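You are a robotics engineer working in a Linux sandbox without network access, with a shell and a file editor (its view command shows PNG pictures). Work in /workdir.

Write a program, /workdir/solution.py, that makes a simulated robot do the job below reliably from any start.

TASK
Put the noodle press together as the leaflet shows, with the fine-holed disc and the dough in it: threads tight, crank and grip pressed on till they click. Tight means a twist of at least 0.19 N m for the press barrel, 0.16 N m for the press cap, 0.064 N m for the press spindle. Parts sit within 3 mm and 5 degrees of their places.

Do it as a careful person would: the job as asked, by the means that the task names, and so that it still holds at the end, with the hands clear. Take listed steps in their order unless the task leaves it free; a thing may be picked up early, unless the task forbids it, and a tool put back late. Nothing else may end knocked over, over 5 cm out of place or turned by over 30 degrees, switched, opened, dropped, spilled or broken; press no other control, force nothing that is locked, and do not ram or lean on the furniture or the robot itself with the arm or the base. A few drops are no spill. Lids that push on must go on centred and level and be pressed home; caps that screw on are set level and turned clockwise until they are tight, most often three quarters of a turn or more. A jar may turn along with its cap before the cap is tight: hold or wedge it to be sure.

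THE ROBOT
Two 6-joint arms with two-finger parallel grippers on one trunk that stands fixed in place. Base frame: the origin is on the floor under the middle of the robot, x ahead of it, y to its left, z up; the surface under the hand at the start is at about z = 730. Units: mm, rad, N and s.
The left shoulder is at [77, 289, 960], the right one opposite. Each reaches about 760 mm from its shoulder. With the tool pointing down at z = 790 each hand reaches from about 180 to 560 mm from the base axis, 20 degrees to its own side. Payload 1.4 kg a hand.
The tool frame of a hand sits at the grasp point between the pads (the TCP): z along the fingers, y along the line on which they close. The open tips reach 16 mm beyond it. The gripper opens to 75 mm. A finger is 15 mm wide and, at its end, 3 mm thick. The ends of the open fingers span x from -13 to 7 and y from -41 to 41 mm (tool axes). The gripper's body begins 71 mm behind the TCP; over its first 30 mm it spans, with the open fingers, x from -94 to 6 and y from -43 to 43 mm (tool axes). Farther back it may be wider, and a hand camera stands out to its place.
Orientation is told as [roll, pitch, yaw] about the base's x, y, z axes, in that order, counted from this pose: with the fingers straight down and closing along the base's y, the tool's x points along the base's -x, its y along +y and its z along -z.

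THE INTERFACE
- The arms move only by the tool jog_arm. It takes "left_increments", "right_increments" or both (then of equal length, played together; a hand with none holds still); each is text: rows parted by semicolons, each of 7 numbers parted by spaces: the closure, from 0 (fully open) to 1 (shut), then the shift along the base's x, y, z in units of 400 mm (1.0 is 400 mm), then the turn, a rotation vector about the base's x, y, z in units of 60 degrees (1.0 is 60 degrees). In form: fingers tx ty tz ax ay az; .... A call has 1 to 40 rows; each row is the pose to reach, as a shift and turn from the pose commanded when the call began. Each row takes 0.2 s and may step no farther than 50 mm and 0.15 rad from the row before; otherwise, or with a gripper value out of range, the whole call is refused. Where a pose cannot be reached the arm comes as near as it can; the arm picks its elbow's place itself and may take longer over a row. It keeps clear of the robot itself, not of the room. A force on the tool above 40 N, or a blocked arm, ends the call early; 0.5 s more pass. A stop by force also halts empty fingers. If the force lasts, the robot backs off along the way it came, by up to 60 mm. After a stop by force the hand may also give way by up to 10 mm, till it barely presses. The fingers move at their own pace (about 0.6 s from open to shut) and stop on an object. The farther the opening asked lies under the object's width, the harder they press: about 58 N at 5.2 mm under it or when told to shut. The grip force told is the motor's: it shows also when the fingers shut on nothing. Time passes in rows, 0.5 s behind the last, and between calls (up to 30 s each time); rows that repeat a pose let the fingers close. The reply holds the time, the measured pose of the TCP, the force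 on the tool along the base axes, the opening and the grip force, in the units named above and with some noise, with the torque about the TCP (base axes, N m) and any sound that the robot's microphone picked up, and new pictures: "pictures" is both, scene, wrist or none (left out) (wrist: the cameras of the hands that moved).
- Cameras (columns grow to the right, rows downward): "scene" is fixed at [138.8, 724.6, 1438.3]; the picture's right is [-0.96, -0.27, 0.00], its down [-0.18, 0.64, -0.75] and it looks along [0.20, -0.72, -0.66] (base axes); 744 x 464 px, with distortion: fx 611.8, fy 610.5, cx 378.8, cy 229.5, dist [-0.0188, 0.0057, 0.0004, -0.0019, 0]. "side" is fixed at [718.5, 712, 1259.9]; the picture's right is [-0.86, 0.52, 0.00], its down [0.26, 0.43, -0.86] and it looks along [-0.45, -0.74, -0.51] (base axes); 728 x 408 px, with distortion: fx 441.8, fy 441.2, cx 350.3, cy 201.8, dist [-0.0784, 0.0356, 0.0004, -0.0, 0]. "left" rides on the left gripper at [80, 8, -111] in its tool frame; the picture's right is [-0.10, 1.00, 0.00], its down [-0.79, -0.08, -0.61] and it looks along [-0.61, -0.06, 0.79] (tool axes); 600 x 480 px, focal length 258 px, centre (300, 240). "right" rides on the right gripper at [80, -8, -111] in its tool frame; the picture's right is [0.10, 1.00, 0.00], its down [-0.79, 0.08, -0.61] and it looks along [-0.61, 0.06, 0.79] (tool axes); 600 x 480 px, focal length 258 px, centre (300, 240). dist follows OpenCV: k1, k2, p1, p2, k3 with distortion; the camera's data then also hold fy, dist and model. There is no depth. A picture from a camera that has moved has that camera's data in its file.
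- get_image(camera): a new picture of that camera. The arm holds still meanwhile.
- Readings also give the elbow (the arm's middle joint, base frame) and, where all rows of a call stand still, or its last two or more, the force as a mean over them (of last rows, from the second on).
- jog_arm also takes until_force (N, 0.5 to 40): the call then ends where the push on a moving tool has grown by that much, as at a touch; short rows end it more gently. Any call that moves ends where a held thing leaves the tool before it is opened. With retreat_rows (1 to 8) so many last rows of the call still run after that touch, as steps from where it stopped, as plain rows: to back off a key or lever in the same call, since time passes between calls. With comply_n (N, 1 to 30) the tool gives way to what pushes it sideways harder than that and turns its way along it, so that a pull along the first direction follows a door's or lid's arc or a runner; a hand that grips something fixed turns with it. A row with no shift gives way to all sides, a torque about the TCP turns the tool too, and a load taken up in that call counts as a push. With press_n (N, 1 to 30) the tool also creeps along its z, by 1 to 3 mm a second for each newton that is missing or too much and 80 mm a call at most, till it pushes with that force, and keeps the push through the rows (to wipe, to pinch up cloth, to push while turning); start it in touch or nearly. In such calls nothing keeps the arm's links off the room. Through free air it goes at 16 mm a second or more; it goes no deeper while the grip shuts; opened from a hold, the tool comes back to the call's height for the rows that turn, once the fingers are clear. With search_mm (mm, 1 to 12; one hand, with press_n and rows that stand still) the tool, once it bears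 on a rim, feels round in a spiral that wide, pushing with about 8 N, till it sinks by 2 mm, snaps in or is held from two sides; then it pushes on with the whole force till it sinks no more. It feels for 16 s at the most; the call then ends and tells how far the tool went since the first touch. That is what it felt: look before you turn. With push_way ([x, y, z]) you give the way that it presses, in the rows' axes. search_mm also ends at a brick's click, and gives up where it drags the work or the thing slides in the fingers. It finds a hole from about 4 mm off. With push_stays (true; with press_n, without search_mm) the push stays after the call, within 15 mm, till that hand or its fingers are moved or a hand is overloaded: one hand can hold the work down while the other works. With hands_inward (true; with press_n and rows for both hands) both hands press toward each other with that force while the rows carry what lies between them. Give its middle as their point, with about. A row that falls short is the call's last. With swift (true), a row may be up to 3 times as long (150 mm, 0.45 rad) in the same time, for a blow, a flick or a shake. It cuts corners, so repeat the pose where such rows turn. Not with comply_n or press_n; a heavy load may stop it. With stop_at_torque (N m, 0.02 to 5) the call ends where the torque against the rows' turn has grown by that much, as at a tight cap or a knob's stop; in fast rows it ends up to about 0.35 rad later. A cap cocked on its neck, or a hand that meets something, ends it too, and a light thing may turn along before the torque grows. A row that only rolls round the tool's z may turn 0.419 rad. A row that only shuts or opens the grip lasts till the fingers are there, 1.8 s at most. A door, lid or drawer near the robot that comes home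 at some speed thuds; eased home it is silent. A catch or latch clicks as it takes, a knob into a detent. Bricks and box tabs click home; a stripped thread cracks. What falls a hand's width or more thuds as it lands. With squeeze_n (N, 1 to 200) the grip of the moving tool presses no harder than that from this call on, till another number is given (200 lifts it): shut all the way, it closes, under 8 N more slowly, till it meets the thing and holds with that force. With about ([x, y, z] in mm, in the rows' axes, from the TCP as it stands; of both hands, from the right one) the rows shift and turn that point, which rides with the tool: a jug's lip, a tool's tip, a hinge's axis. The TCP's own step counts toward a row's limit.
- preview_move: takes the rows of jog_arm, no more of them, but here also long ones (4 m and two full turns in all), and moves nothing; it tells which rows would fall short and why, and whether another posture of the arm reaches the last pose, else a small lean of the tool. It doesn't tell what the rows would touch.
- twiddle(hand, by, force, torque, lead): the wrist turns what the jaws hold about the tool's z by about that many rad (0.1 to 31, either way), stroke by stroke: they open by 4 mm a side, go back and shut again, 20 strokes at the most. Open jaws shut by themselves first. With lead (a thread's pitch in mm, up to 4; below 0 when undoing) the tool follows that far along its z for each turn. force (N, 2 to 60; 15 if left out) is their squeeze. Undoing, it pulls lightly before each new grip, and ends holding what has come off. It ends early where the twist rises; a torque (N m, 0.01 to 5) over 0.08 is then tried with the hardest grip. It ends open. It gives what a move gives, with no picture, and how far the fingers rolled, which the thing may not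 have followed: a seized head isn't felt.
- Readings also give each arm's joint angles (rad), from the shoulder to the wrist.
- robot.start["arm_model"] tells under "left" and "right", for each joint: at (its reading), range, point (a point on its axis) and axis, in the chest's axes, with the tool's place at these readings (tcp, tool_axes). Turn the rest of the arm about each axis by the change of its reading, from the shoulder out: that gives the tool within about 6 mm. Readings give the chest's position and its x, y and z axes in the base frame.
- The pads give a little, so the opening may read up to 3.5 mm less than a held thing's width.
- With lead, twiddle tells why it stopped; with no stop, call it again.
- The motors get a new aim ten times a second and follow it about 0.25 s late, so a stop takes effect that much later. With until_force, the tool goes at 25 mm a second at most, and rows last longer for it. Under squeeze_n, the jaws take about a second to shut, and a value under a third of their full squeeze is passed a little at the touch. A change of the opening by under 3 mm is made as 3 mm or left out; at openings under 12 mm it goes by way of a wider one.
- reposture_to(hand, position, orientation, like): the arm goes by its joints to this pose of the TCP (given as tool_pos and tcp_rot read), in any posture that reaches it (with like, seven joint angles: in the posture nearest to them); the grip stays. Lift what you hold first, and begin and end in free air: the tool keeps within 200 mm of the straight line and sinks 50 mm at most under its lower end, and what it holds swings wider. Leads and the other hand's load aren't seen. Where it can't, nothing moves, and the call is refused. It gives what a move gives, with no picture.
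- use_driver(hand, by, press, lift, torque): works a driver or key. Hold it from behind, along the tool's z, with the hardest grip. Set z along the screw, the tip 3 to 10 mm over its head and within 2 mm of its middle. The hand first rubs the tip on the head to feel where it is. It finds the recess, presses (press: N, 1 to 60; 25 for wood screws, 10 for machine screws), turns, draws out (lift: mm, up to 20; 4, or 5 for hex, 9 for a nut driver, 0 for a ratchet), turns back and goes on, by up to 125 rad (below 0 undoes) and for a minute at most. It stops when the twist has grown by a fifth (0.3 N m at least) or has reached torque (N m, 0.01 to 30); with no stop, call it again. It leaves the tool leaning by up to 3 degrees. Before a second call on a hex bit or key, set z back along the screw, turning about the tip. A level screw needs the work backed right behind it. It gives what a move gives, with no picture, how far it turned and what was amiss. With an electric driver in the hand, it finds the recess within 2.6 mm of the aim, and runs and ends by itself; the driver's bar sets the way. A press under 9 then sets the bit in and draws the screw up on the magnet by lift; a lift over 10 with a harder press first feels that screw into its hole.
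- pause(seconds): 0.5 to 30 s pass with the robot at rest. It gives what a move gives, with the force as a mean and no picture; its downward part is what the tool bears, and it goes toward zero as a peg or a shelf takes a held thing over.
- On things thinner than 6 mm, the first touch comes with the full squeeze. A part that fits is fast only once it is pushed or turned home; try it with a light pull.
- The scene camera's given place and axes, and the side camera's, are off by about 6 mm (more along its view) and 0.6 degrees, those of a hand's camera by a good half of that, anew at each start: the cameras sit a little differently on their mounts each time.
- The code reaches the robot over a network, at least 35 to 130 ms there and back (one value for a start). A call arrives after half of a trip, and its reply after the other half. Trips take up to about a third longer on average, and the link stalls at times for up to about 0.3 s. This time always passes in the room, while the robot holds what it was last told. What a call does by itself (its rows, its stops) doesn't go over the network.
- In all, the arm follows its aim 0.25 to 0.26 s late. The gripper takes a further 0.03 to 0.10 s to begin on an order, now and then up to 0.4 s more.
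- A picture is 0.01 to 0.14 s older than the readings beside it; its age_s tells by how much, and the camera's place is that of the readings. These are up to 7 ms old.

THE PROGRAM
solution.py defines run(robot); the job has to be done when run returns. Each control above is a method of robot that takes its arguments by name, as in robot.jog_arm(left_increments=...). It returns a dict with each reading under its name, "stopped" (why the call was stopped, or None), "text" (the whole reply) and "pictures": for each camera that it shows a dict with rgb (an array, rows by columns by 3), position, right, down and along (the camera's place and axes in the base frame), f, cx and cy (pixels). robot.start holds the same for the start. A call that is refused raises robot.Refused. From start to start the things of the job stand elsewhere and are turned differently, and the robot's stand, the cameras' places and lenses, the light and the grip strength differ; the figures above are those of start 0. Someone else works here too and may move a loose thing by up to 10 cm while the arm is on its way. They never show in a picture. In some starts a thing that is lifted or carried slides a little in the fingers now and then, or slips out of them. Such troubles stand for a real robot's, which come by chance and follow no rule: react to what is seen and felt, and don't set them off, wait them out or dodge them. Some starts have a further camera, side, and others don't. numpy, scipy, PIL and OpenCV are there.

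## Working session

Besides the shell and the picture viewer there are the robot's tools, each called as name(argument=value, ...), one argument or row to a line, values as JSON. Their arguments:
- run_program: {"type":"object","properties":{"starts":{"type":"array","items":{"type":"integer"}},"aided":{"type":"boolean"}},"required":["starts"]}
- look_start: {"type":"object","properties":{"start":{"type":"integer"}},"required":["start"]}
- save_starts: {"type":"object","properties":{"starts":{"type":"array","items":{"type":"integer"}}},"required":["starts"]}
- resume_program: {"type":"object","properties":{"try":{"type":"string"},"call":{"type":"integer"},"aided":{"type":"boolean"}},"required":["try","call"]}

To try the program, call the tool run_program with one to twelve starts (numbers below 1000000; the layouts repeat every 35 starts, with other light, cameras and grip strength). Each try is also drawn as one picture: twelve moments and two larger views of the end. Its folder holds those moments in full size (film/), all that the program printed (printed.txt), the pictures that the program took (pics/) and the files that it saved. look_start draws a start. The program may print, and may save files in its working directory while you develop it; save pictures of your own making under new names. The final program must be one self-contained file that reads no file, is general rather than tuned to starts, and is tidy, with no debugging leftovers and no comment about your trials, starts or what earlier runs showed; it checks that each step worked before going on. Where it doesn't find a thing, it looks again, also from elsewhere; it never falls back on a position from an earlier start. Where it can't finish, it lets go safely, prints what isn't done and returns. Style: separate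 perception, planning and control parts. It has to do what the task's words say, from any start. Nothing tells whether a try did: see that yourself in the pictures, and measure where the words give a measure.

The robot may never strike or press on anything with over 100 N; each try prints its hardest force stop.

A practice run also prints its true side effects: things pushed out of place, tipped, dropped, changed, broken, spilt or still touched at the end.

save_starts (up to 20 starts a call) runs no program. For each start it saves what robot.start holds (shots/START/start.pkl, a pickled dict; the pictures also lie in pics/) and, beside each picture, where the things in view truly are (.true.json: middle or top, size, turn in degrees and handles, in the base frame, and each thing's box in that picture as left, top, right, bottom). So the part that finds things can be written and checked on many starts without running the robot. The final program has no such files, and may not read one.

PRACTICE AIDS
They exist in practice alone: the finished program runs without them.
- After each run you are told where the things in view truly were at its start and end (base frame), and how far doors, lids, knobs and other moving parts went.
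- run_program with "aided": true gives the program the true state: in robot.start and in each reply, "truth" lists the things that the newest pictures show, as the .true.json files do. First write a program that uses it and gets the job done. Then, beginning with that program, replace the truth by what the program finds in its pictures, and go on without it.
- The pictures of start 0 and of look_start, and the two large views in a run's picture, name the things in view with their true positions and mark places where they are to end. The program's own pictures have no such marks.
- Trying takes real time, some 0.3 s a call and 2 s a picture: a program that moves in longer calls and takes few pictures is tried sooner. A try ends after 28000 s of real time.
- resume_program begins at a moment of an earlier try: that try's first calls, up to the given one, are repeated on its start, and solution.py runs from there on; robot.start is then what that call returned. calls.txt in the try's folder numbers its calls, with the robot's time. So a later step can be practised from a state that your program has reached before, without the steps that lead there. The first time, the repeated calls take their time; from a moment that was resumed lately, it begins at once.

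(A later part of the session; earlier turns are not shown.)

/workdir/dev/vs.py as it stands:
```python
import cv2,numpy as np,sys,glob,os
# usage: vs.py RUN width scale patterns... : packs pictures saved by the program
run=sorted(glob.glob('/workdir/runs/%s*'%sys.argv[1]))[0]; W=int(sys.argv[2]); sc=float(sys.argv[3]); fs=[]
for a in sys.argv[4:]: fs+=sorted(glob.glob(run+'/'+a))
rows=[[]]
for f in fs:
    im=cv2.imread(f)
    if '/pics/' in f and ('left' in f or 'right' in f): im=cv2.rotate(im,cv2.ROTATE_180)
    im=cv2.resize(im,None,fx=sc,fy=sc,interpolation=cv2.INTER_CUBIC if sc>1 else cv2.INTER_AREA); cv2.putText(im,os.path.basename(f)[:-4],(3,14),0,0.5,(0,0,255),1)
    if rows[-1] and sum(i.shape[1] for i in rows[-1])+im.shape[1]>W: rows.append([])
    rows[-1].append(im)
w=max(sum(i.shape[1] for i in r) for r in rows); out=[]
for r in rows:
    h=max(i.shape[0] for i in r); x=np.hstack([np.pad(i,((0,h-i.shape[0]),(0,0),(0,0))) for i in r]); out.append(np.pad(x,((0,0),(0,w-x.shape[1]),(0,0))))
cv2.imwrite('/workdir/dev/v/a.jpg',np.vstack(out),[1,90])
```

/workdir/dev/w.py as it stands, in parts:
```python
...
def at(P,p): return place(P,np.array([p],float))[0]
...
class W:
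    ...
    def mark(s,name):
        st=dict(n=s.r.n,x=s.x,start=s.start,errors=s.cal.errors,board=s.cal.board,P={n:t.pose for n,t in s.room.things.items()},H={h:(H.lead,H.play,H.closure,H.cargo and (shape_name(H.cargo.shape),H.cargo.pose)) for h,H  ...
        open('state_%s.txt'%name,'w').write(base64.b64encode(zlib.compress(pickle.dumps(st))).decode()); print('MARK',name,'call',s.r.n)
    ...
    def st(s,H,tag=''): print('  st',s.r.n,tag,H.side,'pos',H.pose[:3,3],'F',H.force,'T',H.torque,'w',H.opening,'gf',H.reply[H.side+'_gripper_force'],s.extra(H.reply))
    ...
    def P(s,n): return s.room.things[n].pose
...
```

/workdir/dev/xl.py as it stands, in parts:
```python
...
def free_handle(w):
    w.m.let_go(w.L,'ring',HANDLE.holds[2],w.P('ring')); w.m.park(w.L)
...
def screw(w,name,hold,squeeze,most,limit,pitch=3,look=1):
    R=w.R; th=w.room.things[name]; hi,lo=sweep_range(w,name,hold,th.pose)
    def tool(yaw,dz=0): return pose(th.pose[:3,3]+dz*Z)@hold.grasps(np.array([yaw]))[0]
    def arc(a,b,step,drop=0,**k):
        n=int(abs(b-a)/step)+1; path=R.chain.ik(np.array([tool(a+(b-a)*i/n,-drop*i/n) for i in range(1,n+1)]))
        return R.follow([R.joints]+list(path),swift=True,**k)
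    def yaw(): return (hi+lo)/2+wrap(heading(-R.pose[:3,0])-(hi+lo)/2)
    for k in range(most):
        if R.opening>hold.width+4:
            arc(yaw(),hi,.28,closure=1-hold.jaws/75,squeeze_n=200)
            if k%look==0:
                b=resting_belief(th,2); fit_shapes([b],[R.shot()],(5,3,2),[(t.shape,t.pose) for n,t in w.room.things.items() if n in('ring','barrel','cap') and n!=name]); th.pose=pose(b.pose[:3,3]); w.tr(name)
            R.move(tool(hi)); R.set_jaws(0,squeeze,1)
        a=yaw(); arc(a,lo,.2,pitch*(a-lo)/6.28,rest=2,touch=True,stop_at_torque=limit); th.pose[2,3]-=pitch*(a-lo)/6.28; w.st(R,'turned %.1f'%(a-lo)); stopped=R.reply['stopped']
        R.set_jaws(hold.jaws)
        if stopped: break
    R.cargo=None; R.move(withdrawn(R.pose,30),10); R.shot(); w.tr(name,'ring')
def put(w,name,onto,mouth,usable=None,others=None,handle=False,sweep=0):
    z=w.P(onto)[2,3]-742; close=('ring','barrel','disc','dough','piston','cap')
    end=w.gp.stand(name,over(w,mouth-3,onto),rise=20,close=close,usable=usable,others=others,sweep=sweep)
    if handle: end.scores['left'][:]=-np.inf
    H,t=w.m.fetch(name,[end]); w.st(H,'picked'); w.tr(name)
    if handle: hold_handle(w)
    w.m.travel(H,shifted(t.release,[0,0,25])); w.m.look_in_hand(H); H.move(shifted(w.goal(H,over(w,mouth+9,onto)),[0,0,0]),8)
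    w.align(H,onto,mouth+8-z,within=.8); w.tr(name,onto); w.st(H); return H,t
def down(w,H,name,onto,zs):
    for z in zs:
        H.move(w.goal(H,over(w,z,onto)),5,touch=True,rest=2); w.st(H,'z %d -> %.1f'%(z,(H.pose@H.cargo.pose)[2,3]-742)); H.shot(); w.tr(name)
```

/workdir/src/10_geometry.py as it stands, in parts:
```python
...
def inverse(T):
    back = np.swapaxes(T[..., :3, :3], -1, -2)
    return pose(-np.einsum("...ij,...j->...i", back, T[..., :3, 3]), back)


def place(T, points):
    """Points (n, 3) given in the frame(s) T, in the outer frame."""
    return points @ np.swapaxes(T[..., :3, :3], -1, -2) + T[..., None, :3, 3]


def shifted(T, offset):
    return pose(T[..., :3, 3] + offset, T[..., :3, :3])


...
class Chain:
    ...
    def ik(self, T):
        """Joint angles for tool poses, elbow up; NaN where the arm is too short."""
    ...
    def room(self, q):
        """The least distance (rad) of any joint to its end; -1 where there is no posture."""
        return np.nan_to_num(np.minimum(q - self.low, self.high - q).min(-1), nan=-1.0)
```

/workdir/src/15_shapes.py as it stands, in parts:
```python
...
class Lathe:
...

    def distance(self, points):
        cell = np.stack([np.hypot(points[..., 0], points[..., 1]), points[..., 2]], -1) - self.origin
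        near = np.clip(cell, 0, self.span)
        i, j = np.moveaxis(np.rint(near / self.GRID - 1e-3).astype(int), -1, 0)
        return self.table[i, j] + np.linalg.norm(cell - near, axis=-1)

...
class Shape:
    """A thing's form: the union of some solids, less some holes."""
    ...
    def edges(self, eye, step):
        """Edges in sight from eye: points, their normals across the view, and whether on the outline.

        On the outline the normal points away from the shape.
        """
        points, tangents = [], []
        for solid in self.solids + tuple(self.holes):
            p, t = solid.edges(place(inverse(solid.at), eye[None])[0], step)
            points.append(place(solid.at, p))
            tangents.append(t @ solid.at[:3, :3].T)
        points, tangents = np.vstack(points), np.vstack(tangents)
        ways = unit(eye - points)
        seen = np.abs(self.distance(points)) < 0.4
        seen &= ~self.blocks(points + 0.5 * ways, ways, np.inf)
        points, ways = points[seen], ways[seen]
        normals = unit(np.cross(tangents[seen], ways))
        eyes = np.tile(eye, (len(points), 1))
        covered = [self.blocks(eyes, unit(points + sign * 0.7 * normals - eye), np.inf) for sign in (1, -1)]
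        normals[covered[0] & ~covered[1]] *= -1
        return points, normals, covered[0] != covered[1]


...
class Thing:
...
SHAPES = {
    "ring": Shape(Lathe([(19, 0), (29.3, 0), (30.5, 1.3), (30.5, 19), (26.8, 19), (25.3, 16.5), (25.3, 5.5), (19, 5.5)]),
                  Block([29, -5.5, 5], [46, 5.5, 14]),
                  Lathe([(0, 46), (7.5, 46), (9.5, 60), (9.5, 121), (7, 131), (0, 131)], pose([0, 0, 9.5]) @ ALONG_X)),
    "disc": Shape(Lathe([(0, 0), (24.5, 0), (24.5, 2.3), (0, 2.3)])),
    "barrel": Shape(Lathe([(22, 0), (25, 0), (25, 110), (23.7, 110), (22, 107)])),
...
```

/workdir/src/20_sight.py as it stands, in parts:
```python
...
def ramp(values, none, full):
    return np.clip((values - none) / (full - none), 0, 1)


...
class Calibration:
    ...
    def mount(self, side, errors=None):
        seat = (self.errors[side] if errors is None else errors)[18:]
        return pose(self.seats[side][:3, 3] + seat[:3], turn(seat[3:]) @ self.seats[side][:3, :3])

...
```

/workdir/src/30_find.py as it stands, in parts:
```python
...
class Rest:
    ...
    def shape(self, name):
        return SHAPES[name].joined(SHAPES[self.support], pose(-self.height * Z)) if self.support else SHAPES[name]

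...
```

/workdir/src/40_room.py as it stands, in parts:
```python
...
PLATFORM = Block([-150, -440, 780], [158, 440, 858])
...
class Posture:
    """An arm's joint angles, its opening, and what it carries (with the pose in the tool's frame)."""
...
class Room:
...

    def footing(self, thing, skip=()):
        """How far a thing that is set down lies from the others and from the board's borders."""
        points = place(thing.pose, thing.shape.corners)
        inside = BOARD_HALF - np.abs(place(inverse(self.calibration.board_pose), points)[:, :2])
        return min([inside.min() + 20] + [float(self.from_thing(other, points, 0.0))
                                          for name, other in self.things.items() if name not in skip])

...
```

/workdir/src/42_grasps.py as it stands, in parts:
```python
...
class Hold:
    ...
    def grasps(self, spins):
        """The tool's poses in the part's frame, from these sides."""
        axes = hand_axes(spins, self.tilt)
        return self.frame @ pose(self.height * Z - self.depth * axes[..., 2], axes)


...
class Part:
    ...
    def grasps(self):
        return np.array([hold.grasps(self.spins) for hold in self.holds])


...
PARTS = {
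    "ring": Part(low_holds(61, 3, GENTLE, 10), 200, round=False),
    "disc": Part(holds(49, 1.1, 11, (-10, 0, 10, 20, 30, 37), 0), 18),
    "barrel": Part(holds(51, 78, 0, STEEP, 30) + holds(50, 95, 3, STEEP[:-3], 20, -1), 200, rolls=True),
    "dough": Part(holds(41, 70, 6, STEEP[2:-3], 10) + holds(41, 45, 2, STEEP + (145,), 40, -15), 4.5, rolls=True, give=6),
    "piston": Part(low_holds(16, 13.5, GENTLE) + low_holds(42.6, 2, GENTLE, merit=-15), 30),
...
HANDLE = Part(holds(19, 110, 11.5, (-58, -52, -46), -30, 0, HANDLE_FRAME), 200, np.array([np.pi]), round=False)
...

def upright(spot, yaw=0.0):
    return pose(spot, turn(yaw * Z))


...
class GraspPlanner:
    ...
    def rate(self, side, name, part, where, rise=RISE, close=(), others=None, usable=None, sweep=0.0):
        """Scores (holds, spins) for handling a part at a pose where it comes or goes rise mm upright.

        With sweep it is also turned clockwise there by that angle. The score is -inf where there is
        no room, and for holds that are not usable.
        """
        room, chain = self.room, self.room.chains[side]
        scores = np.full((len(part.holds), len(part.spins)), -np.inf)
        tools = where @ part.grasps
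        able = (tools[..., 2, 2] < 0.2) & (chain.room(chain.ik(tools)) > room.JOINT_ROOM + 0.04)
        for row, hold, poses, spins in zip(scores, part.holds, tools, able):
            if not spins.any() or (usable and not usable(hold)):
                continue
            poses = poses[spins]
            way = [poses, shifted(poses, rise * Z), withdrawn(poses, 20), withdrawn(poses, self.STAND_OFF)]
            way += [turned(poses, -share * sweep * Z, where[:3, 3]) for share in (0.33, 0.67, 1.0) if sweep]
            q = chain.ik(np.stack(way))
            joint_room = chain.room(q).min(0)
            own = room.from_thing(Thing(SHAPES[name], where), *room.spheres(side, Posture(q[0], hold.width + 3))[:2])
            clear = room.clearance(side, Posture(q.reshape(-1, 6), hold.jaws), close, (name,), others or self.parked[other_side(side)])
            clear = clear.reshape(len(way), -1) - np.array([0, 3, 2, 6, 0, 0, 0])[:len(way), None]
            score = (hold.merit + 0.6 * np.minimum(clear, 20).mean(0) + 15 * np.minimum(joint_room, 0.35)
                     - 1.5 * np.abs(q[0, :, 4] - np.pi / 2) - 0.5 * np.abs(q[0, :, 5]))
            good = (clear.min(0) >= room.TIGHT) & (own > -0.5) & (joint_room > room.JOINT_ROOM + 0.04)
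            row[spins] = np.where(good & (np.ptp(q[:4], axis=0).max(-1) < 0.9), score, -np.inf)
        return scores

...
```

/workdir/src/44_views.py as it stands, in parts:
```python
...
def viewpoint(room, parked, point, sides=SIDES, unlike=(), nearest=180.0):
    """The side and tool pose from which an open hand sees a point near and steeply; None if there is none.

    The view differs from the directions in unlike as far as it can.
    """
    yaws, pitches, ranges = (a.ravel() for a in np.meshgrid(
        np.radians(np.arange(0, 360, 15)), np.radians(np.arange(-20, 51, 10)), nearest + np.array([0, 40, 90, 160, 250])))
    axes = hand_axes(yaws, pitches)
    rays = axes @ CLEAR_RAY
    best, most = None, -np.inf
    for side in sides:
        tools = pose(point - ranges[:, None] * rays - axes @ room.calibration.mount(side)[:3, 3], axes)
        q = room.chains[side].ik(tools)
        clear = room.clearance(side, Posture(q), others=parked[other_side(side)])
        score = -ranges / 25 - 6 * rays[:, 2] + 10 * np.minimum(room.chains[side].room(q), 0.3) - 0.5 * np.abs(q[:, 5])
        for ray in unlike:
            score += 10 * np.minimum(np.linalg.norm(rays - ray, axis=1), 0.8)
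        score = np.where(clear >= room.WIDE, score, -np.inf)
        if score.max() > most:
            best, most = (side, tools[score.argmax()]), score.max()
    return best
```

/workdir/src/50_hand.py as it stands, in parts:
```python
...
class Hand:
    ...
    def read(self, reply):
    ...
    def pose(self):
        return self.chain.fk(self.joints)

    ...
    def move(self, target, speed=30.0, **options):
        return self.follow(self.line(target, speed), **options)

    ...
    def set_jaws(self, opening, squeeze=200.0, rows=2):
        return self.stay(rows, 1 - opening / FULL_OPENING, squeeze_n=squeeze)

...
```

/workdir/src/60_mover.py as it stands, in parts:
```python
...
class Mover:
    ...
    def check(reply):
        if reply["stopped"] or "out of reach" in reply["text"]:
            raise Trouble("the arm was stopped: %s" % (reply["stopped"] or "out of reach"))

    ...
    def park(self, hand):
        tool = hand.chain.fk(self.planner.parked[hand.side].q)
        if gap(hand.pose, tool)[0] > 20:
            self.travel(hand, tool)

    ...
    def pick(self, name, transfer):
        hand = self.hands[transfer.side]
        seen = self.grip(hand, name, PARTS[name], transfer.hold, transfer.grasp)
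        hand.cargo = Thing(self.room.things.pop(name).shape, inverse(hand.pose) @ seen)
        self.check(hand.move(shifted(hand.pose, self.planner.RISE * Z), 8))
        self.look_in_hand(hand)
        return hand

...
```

View /workdir/dev/v/a.jpg

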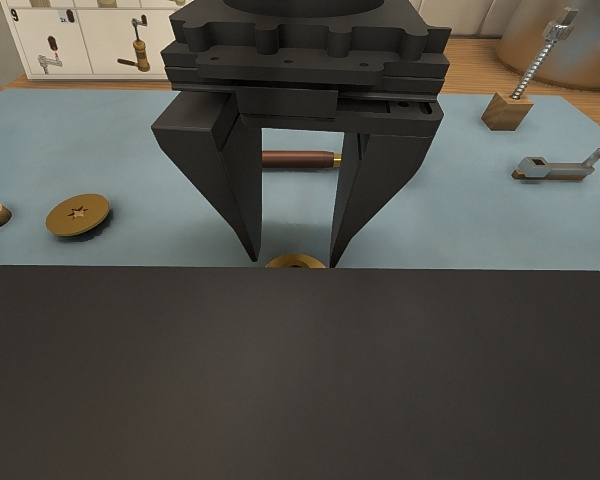

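```bash
cd /workdir
python3 - <<'E'
p='src/15_shapes.py'; s=open(p).read()
s=s.replace('''    def distance(self, points):
        """Signed distance of points in the shape's own frame."""
        def to(solid):
            return solid.distance((points - solid.at[:3, 3]) @ solid.at[:3, :3])
''','''    def squashed(self, way, share):
        """This shape, pressed to a share of its width along a direction."""
        solids = [copy(solid) for solid in self.solids]
        for solid in solids:
            solid.at = pose(rotation=np.eye(3) + (share - 1) * np.outer(way, way)) @ solid.at
        return Shape(*solids)

    def distance(self, points):
        """Signed distance of points in the shape's own frame."""
        def to(solid):
            return solid.distance((points - solid.at[:3, 3]) @ np.linalg.inv(solid.at[:3, :3]).T)
''').replace("place(inverse(solid.at), eye[None])[0]","place(np.linalg.inv(solid.at), eye[None])[0]")
open(p,'w').write(s)
p='src/40_room.py'; s=open(p).read()
s=s.replace('''    def footing(self''','''    def overlooks(self, side, tools, point):
        """Whether the hand's camera sees past the robot's platform to a point and its surroundings."""
        eyes = (tools @ self.calibration.mount(side))[..., :3, 3]
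        share = np.clip((eyes[..., 2] - PLATFORM.high[2]) / np.maximum(eyes[..., 2] - point[2], 1), 0, 1)
        return eyes[..., 0] + share * (point[0] - 30 - eyes[..., 0]) > PLATFORM.high[0]

    def footing(self''')
open(p,'w').write(s)
p='src/42_grasps.py'; s=open(p).read()
s=s.replace('''                     - 1.5 * np.abs(q[0, :, 4] - np.pi / 2) - 0.5 * np.abs(q[0, :, 5]))''','''                     - 1.5 * np.abs(q[0, :, 4] - np.pi / 2) - 0.5 * np.abs(q[0, :, 5]) - strain(q).max(0)
                     - 40 * ~room.overlooks(side, way[3], where[:3, 3]))''')
s=s.replace('''def upright(''','''def strain(q):
    """How unsteady the arm is for being stretched out."""
    return 8 * ramp(q[..., 2], 1.0, 0.7) + 60 * ramp(q[..., 2], 0.7, 0.4)


def upright(''')
open(p,'w').write(s)
p='src/44_views.py'; s=open(p).read()
s=s.replace("- 0.5 * np.abs(q[:, 5])\n","- 0.5 * np.abs(q[:, 5]) - strain(q)\n").replace("np.where(clear >= room.WIDE, score","np.where((clear >= room.WIDE) & room.overlooks(side, tools, point), score")
open(p,'w').write(s)
p='src/60_mover.py'; s=open(p).read()
s=s.replace('''        self.check(hand.move(shifted(hand.pose, self.planner.RISE''','''        if PARTS[name].give:
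            hand.cargo.shape = hand.cargo.shape.squashed(hand.cargo.pose[1, :3], (hand.opening + 0.5) / transfer.hold.width)
        self.check(hand.move(shifted(hand.pose, self.planner.RISE''')
open(p,'w').write(s)
p='dev/xl.py'; s=open(p).read()
s=s.replace("""        R.set_jaws(hold.jaws)
        if stopped: break""","""        if stopped:
            a=yaw(); arc(a,a-.45,.07,rest=2,touch=True); w.st(R,'final')
        R.set_jaws(hold.jaws)
        if stopped: break""")
open(p,'w').write(s)
E
cat > dev/x10.py <<'E'
def script(w):
    L,R,m=w.L,w.R,w.m
    po=Posture(L.chain.ik(w.P('ring')@HANDLE.grasps[2,0]),19); m.park(R)
    H,t=put(w,'cap','barrel',117,lambda h:h.tilt==0,po,True,1.2); w.mark('capover')
    down(w,H,'cap','barrel',[115,109]); w.mark('capon')
    w.room.things['cap']=Thing(SHAPES['cap'],pose((R.pose@R.cargo.pose)[:3,3])); R.cargo=None; R.set_jaws(0,15,1)
    screw(w,'cap',t.hold,15 if t.hold.width>40 else 30,8,.18); free_handle(w); w.mark('cap')
    m.park(R)
    H,t=put(w,'spindle','cap',136,None,po,True,1.2); w.mark('spindleover')
    down(w,H,'spindle','cap',[133,128]); w.mark('spindleon')
E
cat dev/xl.py dev/x10.py > /tmp/x.py; dev/go.sh 022 piston /tmp/x.py; grep -n '^231\|^228' runs/022_start0/calls.txt | cut -c1-100; head -3 runs/022_start0/calls.txt | cut -c1-100
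```

```text
runs/022_start0
MARK piston call 228
228:228 393.8 s get_image
231:231 402.9 s get_image
1 2.2 s jog_arm
2 4.0 s jog_arm
3 7.1 s jog_arm
```

resume_program(
  try="022_start0",
  call=228,
  aided=true,
)

```text
start 0: the program crashed; ended at 495 s after 63 calls; force stops 0; side effects: none; picture: runs/023_start0/film.png
truly, at the start (base frame, mm): fine-holed disc middle [279.0, 185.0, 753.0], turned -90.0 degrees; dough roll middle [495.0, 226.0, 783.0], turned -161.0 degrees; press piston middle [384.0, 268.0, 754.0], turned 86.0 degrees; press barrel middle [290.0, 0.0, 767.0], turned 54.0 degrees; press cap middle [209.0, -92.0, 757.0], turned 25.0 degrees; press spindle middle [459.0, -360.0, 801.0], turned -90.0 degrees; press crank middle [349.0, -365.0, 764.0], turned -90.0 degrees; wooden crank grip middle [472.0, -31.0, 753.0], turned 129.0 degrees; star disc middle [279.0, 100.0, 753.0], turned -90.0 degrees; blue parts board middle [369.0, -70.0, 753.0], turned -90.0 degrees; press ring middle [409.0, -40.0, 751.0], turned -90.0 degrees; ribbon disc middle [279.0, 270.0, 753.0], turned -90.0 degrees; noodle press leaflet middle [701.0, 155.0, 863.0], turned -88.0 degrees
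truly, at the end (base frame, mm): dough roll middle [372.0, -176.0, 789.0], turned 153.0 degrees; press piston middle [423.0, 206.0, 754.0], turned 98.0 degrees; press barrel middle [373.0, -175.0, 804.0], turned -5.0 degrees; press cap middle [277.0, -197.0, 761.0], turned -47.0 degrees; press spindle middle [459.0, -360.0, 801.0], turned -90.0 degrees; press crank middle [349.0, -365.0, 764.0], turned -90.0 degrees; wooden crank grip middle [472.0, -31.0, 753.0], turned 129.0 degrees; ribbon disc middle [279.0, 270.0, 753.0], turned -90.0 degrees; press ring middle [371.0, -125.0, 751.0], turned -87.0 degrees; blue parts board middle [369.0, -70.0, 753.0], turned -90.0 degrees; stock pot lid middle [704.0, -600.0, 944.0], turned -78.0 degrees; stock pot middle [704.0, -600.0, 826.0], turned -78.0 degrees; star disc middle [279.0, 100.0, 753.0], turned -90.0 degrees
.45  879.5 ] F [4.4 0.5 2.8] T [0.01 0.02 0.01] w 56.6 gf 56.7 []
  truth cap ([356.0, -178.0, 873.0], 26.0, 2, [857.0, 889.0])
  st 266 z 109 -> 118.8 right pos [ 343.5  -179.87  878.8 ] F [ 1.5 -0.7  8.2] T [ 0.02 -0.04  0.  ] w 56.6 gf 57.2 []
  truth cap ([356.0, -178.0, 873.0], 26.0, 2, [857.0, 889.0])
MARK capon call 267
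  sweep [ 28.61 -91.71]
  st 269 turned 1.9 right pos [ 342.11 -178.12  880.59] F [ 2.5 -0.5 -1.4] T [0.   0.03 0.03] w 56.8 gf 18.4 []
  fit 272 cap step [-0.75  0.66 -2.42] [0.12 0.09 0.75] m 0.30 s 1.00 d [0.35 0.2  0.68]
  truth cap ([257.0, -228.0, 761.0], 20.0, 135, [724.0, 798.0])
  st 275 turned 2.1 right pos [ 343.81 -182.53  876.09] F [ 1.9  1.  -0.2] T [-0.05  0.    0.04] w 0.0 gf 2.0 []
  fit 278 cap step [-0.31 -0.3  -0.55] [ 0.06 -0.02  0.44] m 0.29 s 1.00 d [0.4  0.21 0.64]
  truth cap ([277.0, -197.0, 761.0], -47.0, 135, [722.0, 800.0])
  st 281 turned 2.1 right pos [ 325.55 -173.64  874.98] F [0.2 1.2 0.4] T [0.01 0.07 0.02] w 18.0 gf 0.0 ['stopped in row 6 (right hand): the held thing left the tool; the commanded pose is now the measured one']
  st 282 final right pos [ 326.95 -171.63  874.22] F [-0.7  3.   1.7] T [0.06 0.07 0.03] w 0.0 gf 0.0 []
  truth cap ([277.0, -197.0, 761.0], -47.0, 135, [722.0, 800.0])
  truth ring ([371.0, -125.0, 752.0], -87.0, 1, [741.0, 763.0])
MARK cap call 288
  plan spindle 0.0s [('right', 20, 21.2, [342.0, -180.0, 875.0], 1)]
  fit 291 spindle step [-10.13  12.26   0.29] [-0.25  0.1  -0.2 ] m 0.38 s 1.00 d [1.11 0.21 1.23]
Traceback (most recent call last):
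  File "solution.py", line 1902, in run
    try: script(w)
         ~~~~~~^^^
  File "solution.py", line 1957, in script
    H,t=put(w,'spindle','cap',136,None,po,True,1.2); w.mark('spindleover')
        ~~~^^^^^^^^^^^^^^^^^^^^^^^^^^^^^^^^^^^^^^^^
  File "solution.py", line 1942, in put
    H,t=w.m.fetch(name,[end]); w.st(H,'picked'); w.tr(name)
        ~~~~~~~~~^^^^^^^^^^^^
  File "solution.py", line 1802, in fetch
    hand = self.pick(name, transfers[0])
  File "solution.py", line 1769, in pick
    seen = self.grip(hand, name, PARTS[name], transfer.hold, transfer.grasp)
  File "solution.py", line 1758, in grip
    raise Trouble("the %s is not where it was" % name)
<run_path>.Trouble: the spindle is not where it was
```

```bash
cd /workdir; cut -c1-200 runs/023_start0/printed.txt | head -36; python3 dev/vs.py 023 1300 0.8 'v2[3-7]*' 'v29*'
```

```text
  plan cap 2.8s [('right', -15, 57.5, [253.0, -76.0, 742.0], 1), ('right', 0, 57.5, [352.0, -179.0, 856.0], 1)]
  fit 231 cap step [ 0.67 -2.07 -0.49] [ 0.15 -0.35  6.89] m 0.85 s 1.00 d [0.15 0.15 0.55]
  fit 236 cap step [ 2.47  0.2  -4.38] [0.11 1.48 0.04] m 0.83 s 1.00 d [0.19 0.09 0.27]
  plan cap 0.2s [('right', 0, 57.5, [352.0, -179.0, 856.0], 1)]
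  fit 242 cap step [1.31 0.03 3.13] [-0.04  0.06  0.41] m 0.89 s 1.00 d [0.19 0.22 0.5 ]
  fit 247 cap step [-0.08 -0.72 -0.5 ] [-0.11  0.67 -0.  ] m 0.77 s 1.00 d [0.23 0.1  0.32]
  st 247 picked right pos [254.41 -77.05 793.1 ] F [ 1.1  0.7 -3.9] T [ 0.07 -0.03  0.04] w 56.8 gf 57.9 []
  truth cap ([267.0, -73.0, 786.0], 54.0, 0, [771.0, 801.0])
  fit 250 ring step [-0.   -7.54 -0.68] [0.41 0.03 1.08] m 0.67 s 0.89 d [0.32 2.28 0.62]
  st 253  left pos [353.04 -70.   759.37] F [-2.2  4.5  3. ] T [-0.12 -0.03 -0.11] w 18.0 gf 58.0 []
  fit 255 cap step [ 0.38 -0.08 -0.03] [ 0.1  -0.97  0.  ] m 0.75 s 1.00 d [0.23 0.1  0.33]
  fit 257 cap step [ 0.    0.01 -0.01] [ 0. -0.  0.] m 0.71 s 1.00 d [0.17 0.09 0.24]
  fit 257 barrel step [-8.54 -1.59  0.89] [0.23 0.49 0.6 ] m 0.61 s 0.63 d [0.37 0.26 1.2 ]
  off [6.55 2.43 0.4 ] tilt [0.06 0.03]
  miss [ 0.65 -0.54 -0.64] 3
  fit 261 cap step [ 0.01 -0.04  0.04] [-0.  0.  0.] m 0.67 s 1.00 d [0.17 0.09 0.24]
  fit 261 barrel step [-0.31 -0.54  0.42] [ 0.18  0.1  -0.39] m 0.66 s 0.38 d [0.39 0.26 1.28]
  off [ 0.85  0.17 -1.1 ] tilt [ 1.54 -0.67]
  miss [ 0.03 -0.04  0.6 ] 1
  fit 263 cap step [ 0.01 -0.01  0.01] [-0. -0.  0.] m 0.68 s 1.00 d [0.17 0.09 0.24]
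  fit 263 barrel step [ 0.17 -0.05  0.13] [ 0.12  0.01 -0.6 ] m 0.69 s 0.35 d [0.41 0.26 1.32]
  off [-0.16  0.14  0.46] tilt [ 1.53 -0.46]
  truth cap ([359.0, -179.0, 881.0], 26.0, 1, [865.0, 896.0])
  truth barrel ([364.0, -177.0, 804.0], -7.0, 0, [749.0, 859.0])
  st 263  right pos [ 346.18 -181.27  886.84] F [1.3 0.9 0.3] T [0.04 0.1  0.01] w 56.6 gf 57.1 []
MARK capover call 263
  st 264 z 115 -> 119.5 right pos [ 343.54 -180.45  879.5 ] F [4.4 0.5 2.8] T [0.01 0.02 0.01] w 56.6 gf 56.7 []
  truth cap ([356.0, -178.0, 873.0], 26.0, 2, [857.0, 889.0])
  st 266 z 109 -> 118.8 right pos [ 343.5  -179.87  878.8 ] F [ 1.5 -0.7  8.2] T [ 0.02 -0.04  0.  ] w 56.6 gf 57.2 []
  truth cap ([356.0, -178.0, 873.0], 26.0, 2, [857.0, 889.0])
MARK capon call 267
  sweep [ 28.61 -91.71]
  st 269 turned 1.9 right pos [ 342.11 -178.12  880.59] F [ 2.5 -0.5 -1.4] T [0.   0.03 0.03] w 56.8 gf 18.4 []
  fit 272 cap step [-0.75  0.66 -2.42] [0.12 0.09 0.75] m 0.30 s 1.00 d [0.35 0.2  0.68]
  truth cap ([257.0, -228.0, 761.0], 20.0, 135, [724.0, 798.0])
  st 275 turned 2.1 right pos [ 343.81 -182.53  876.09] F [ 1.9  1.  -0.2] T [-0.05  0.    0.04] w 0.0 gf 2.0 []
```

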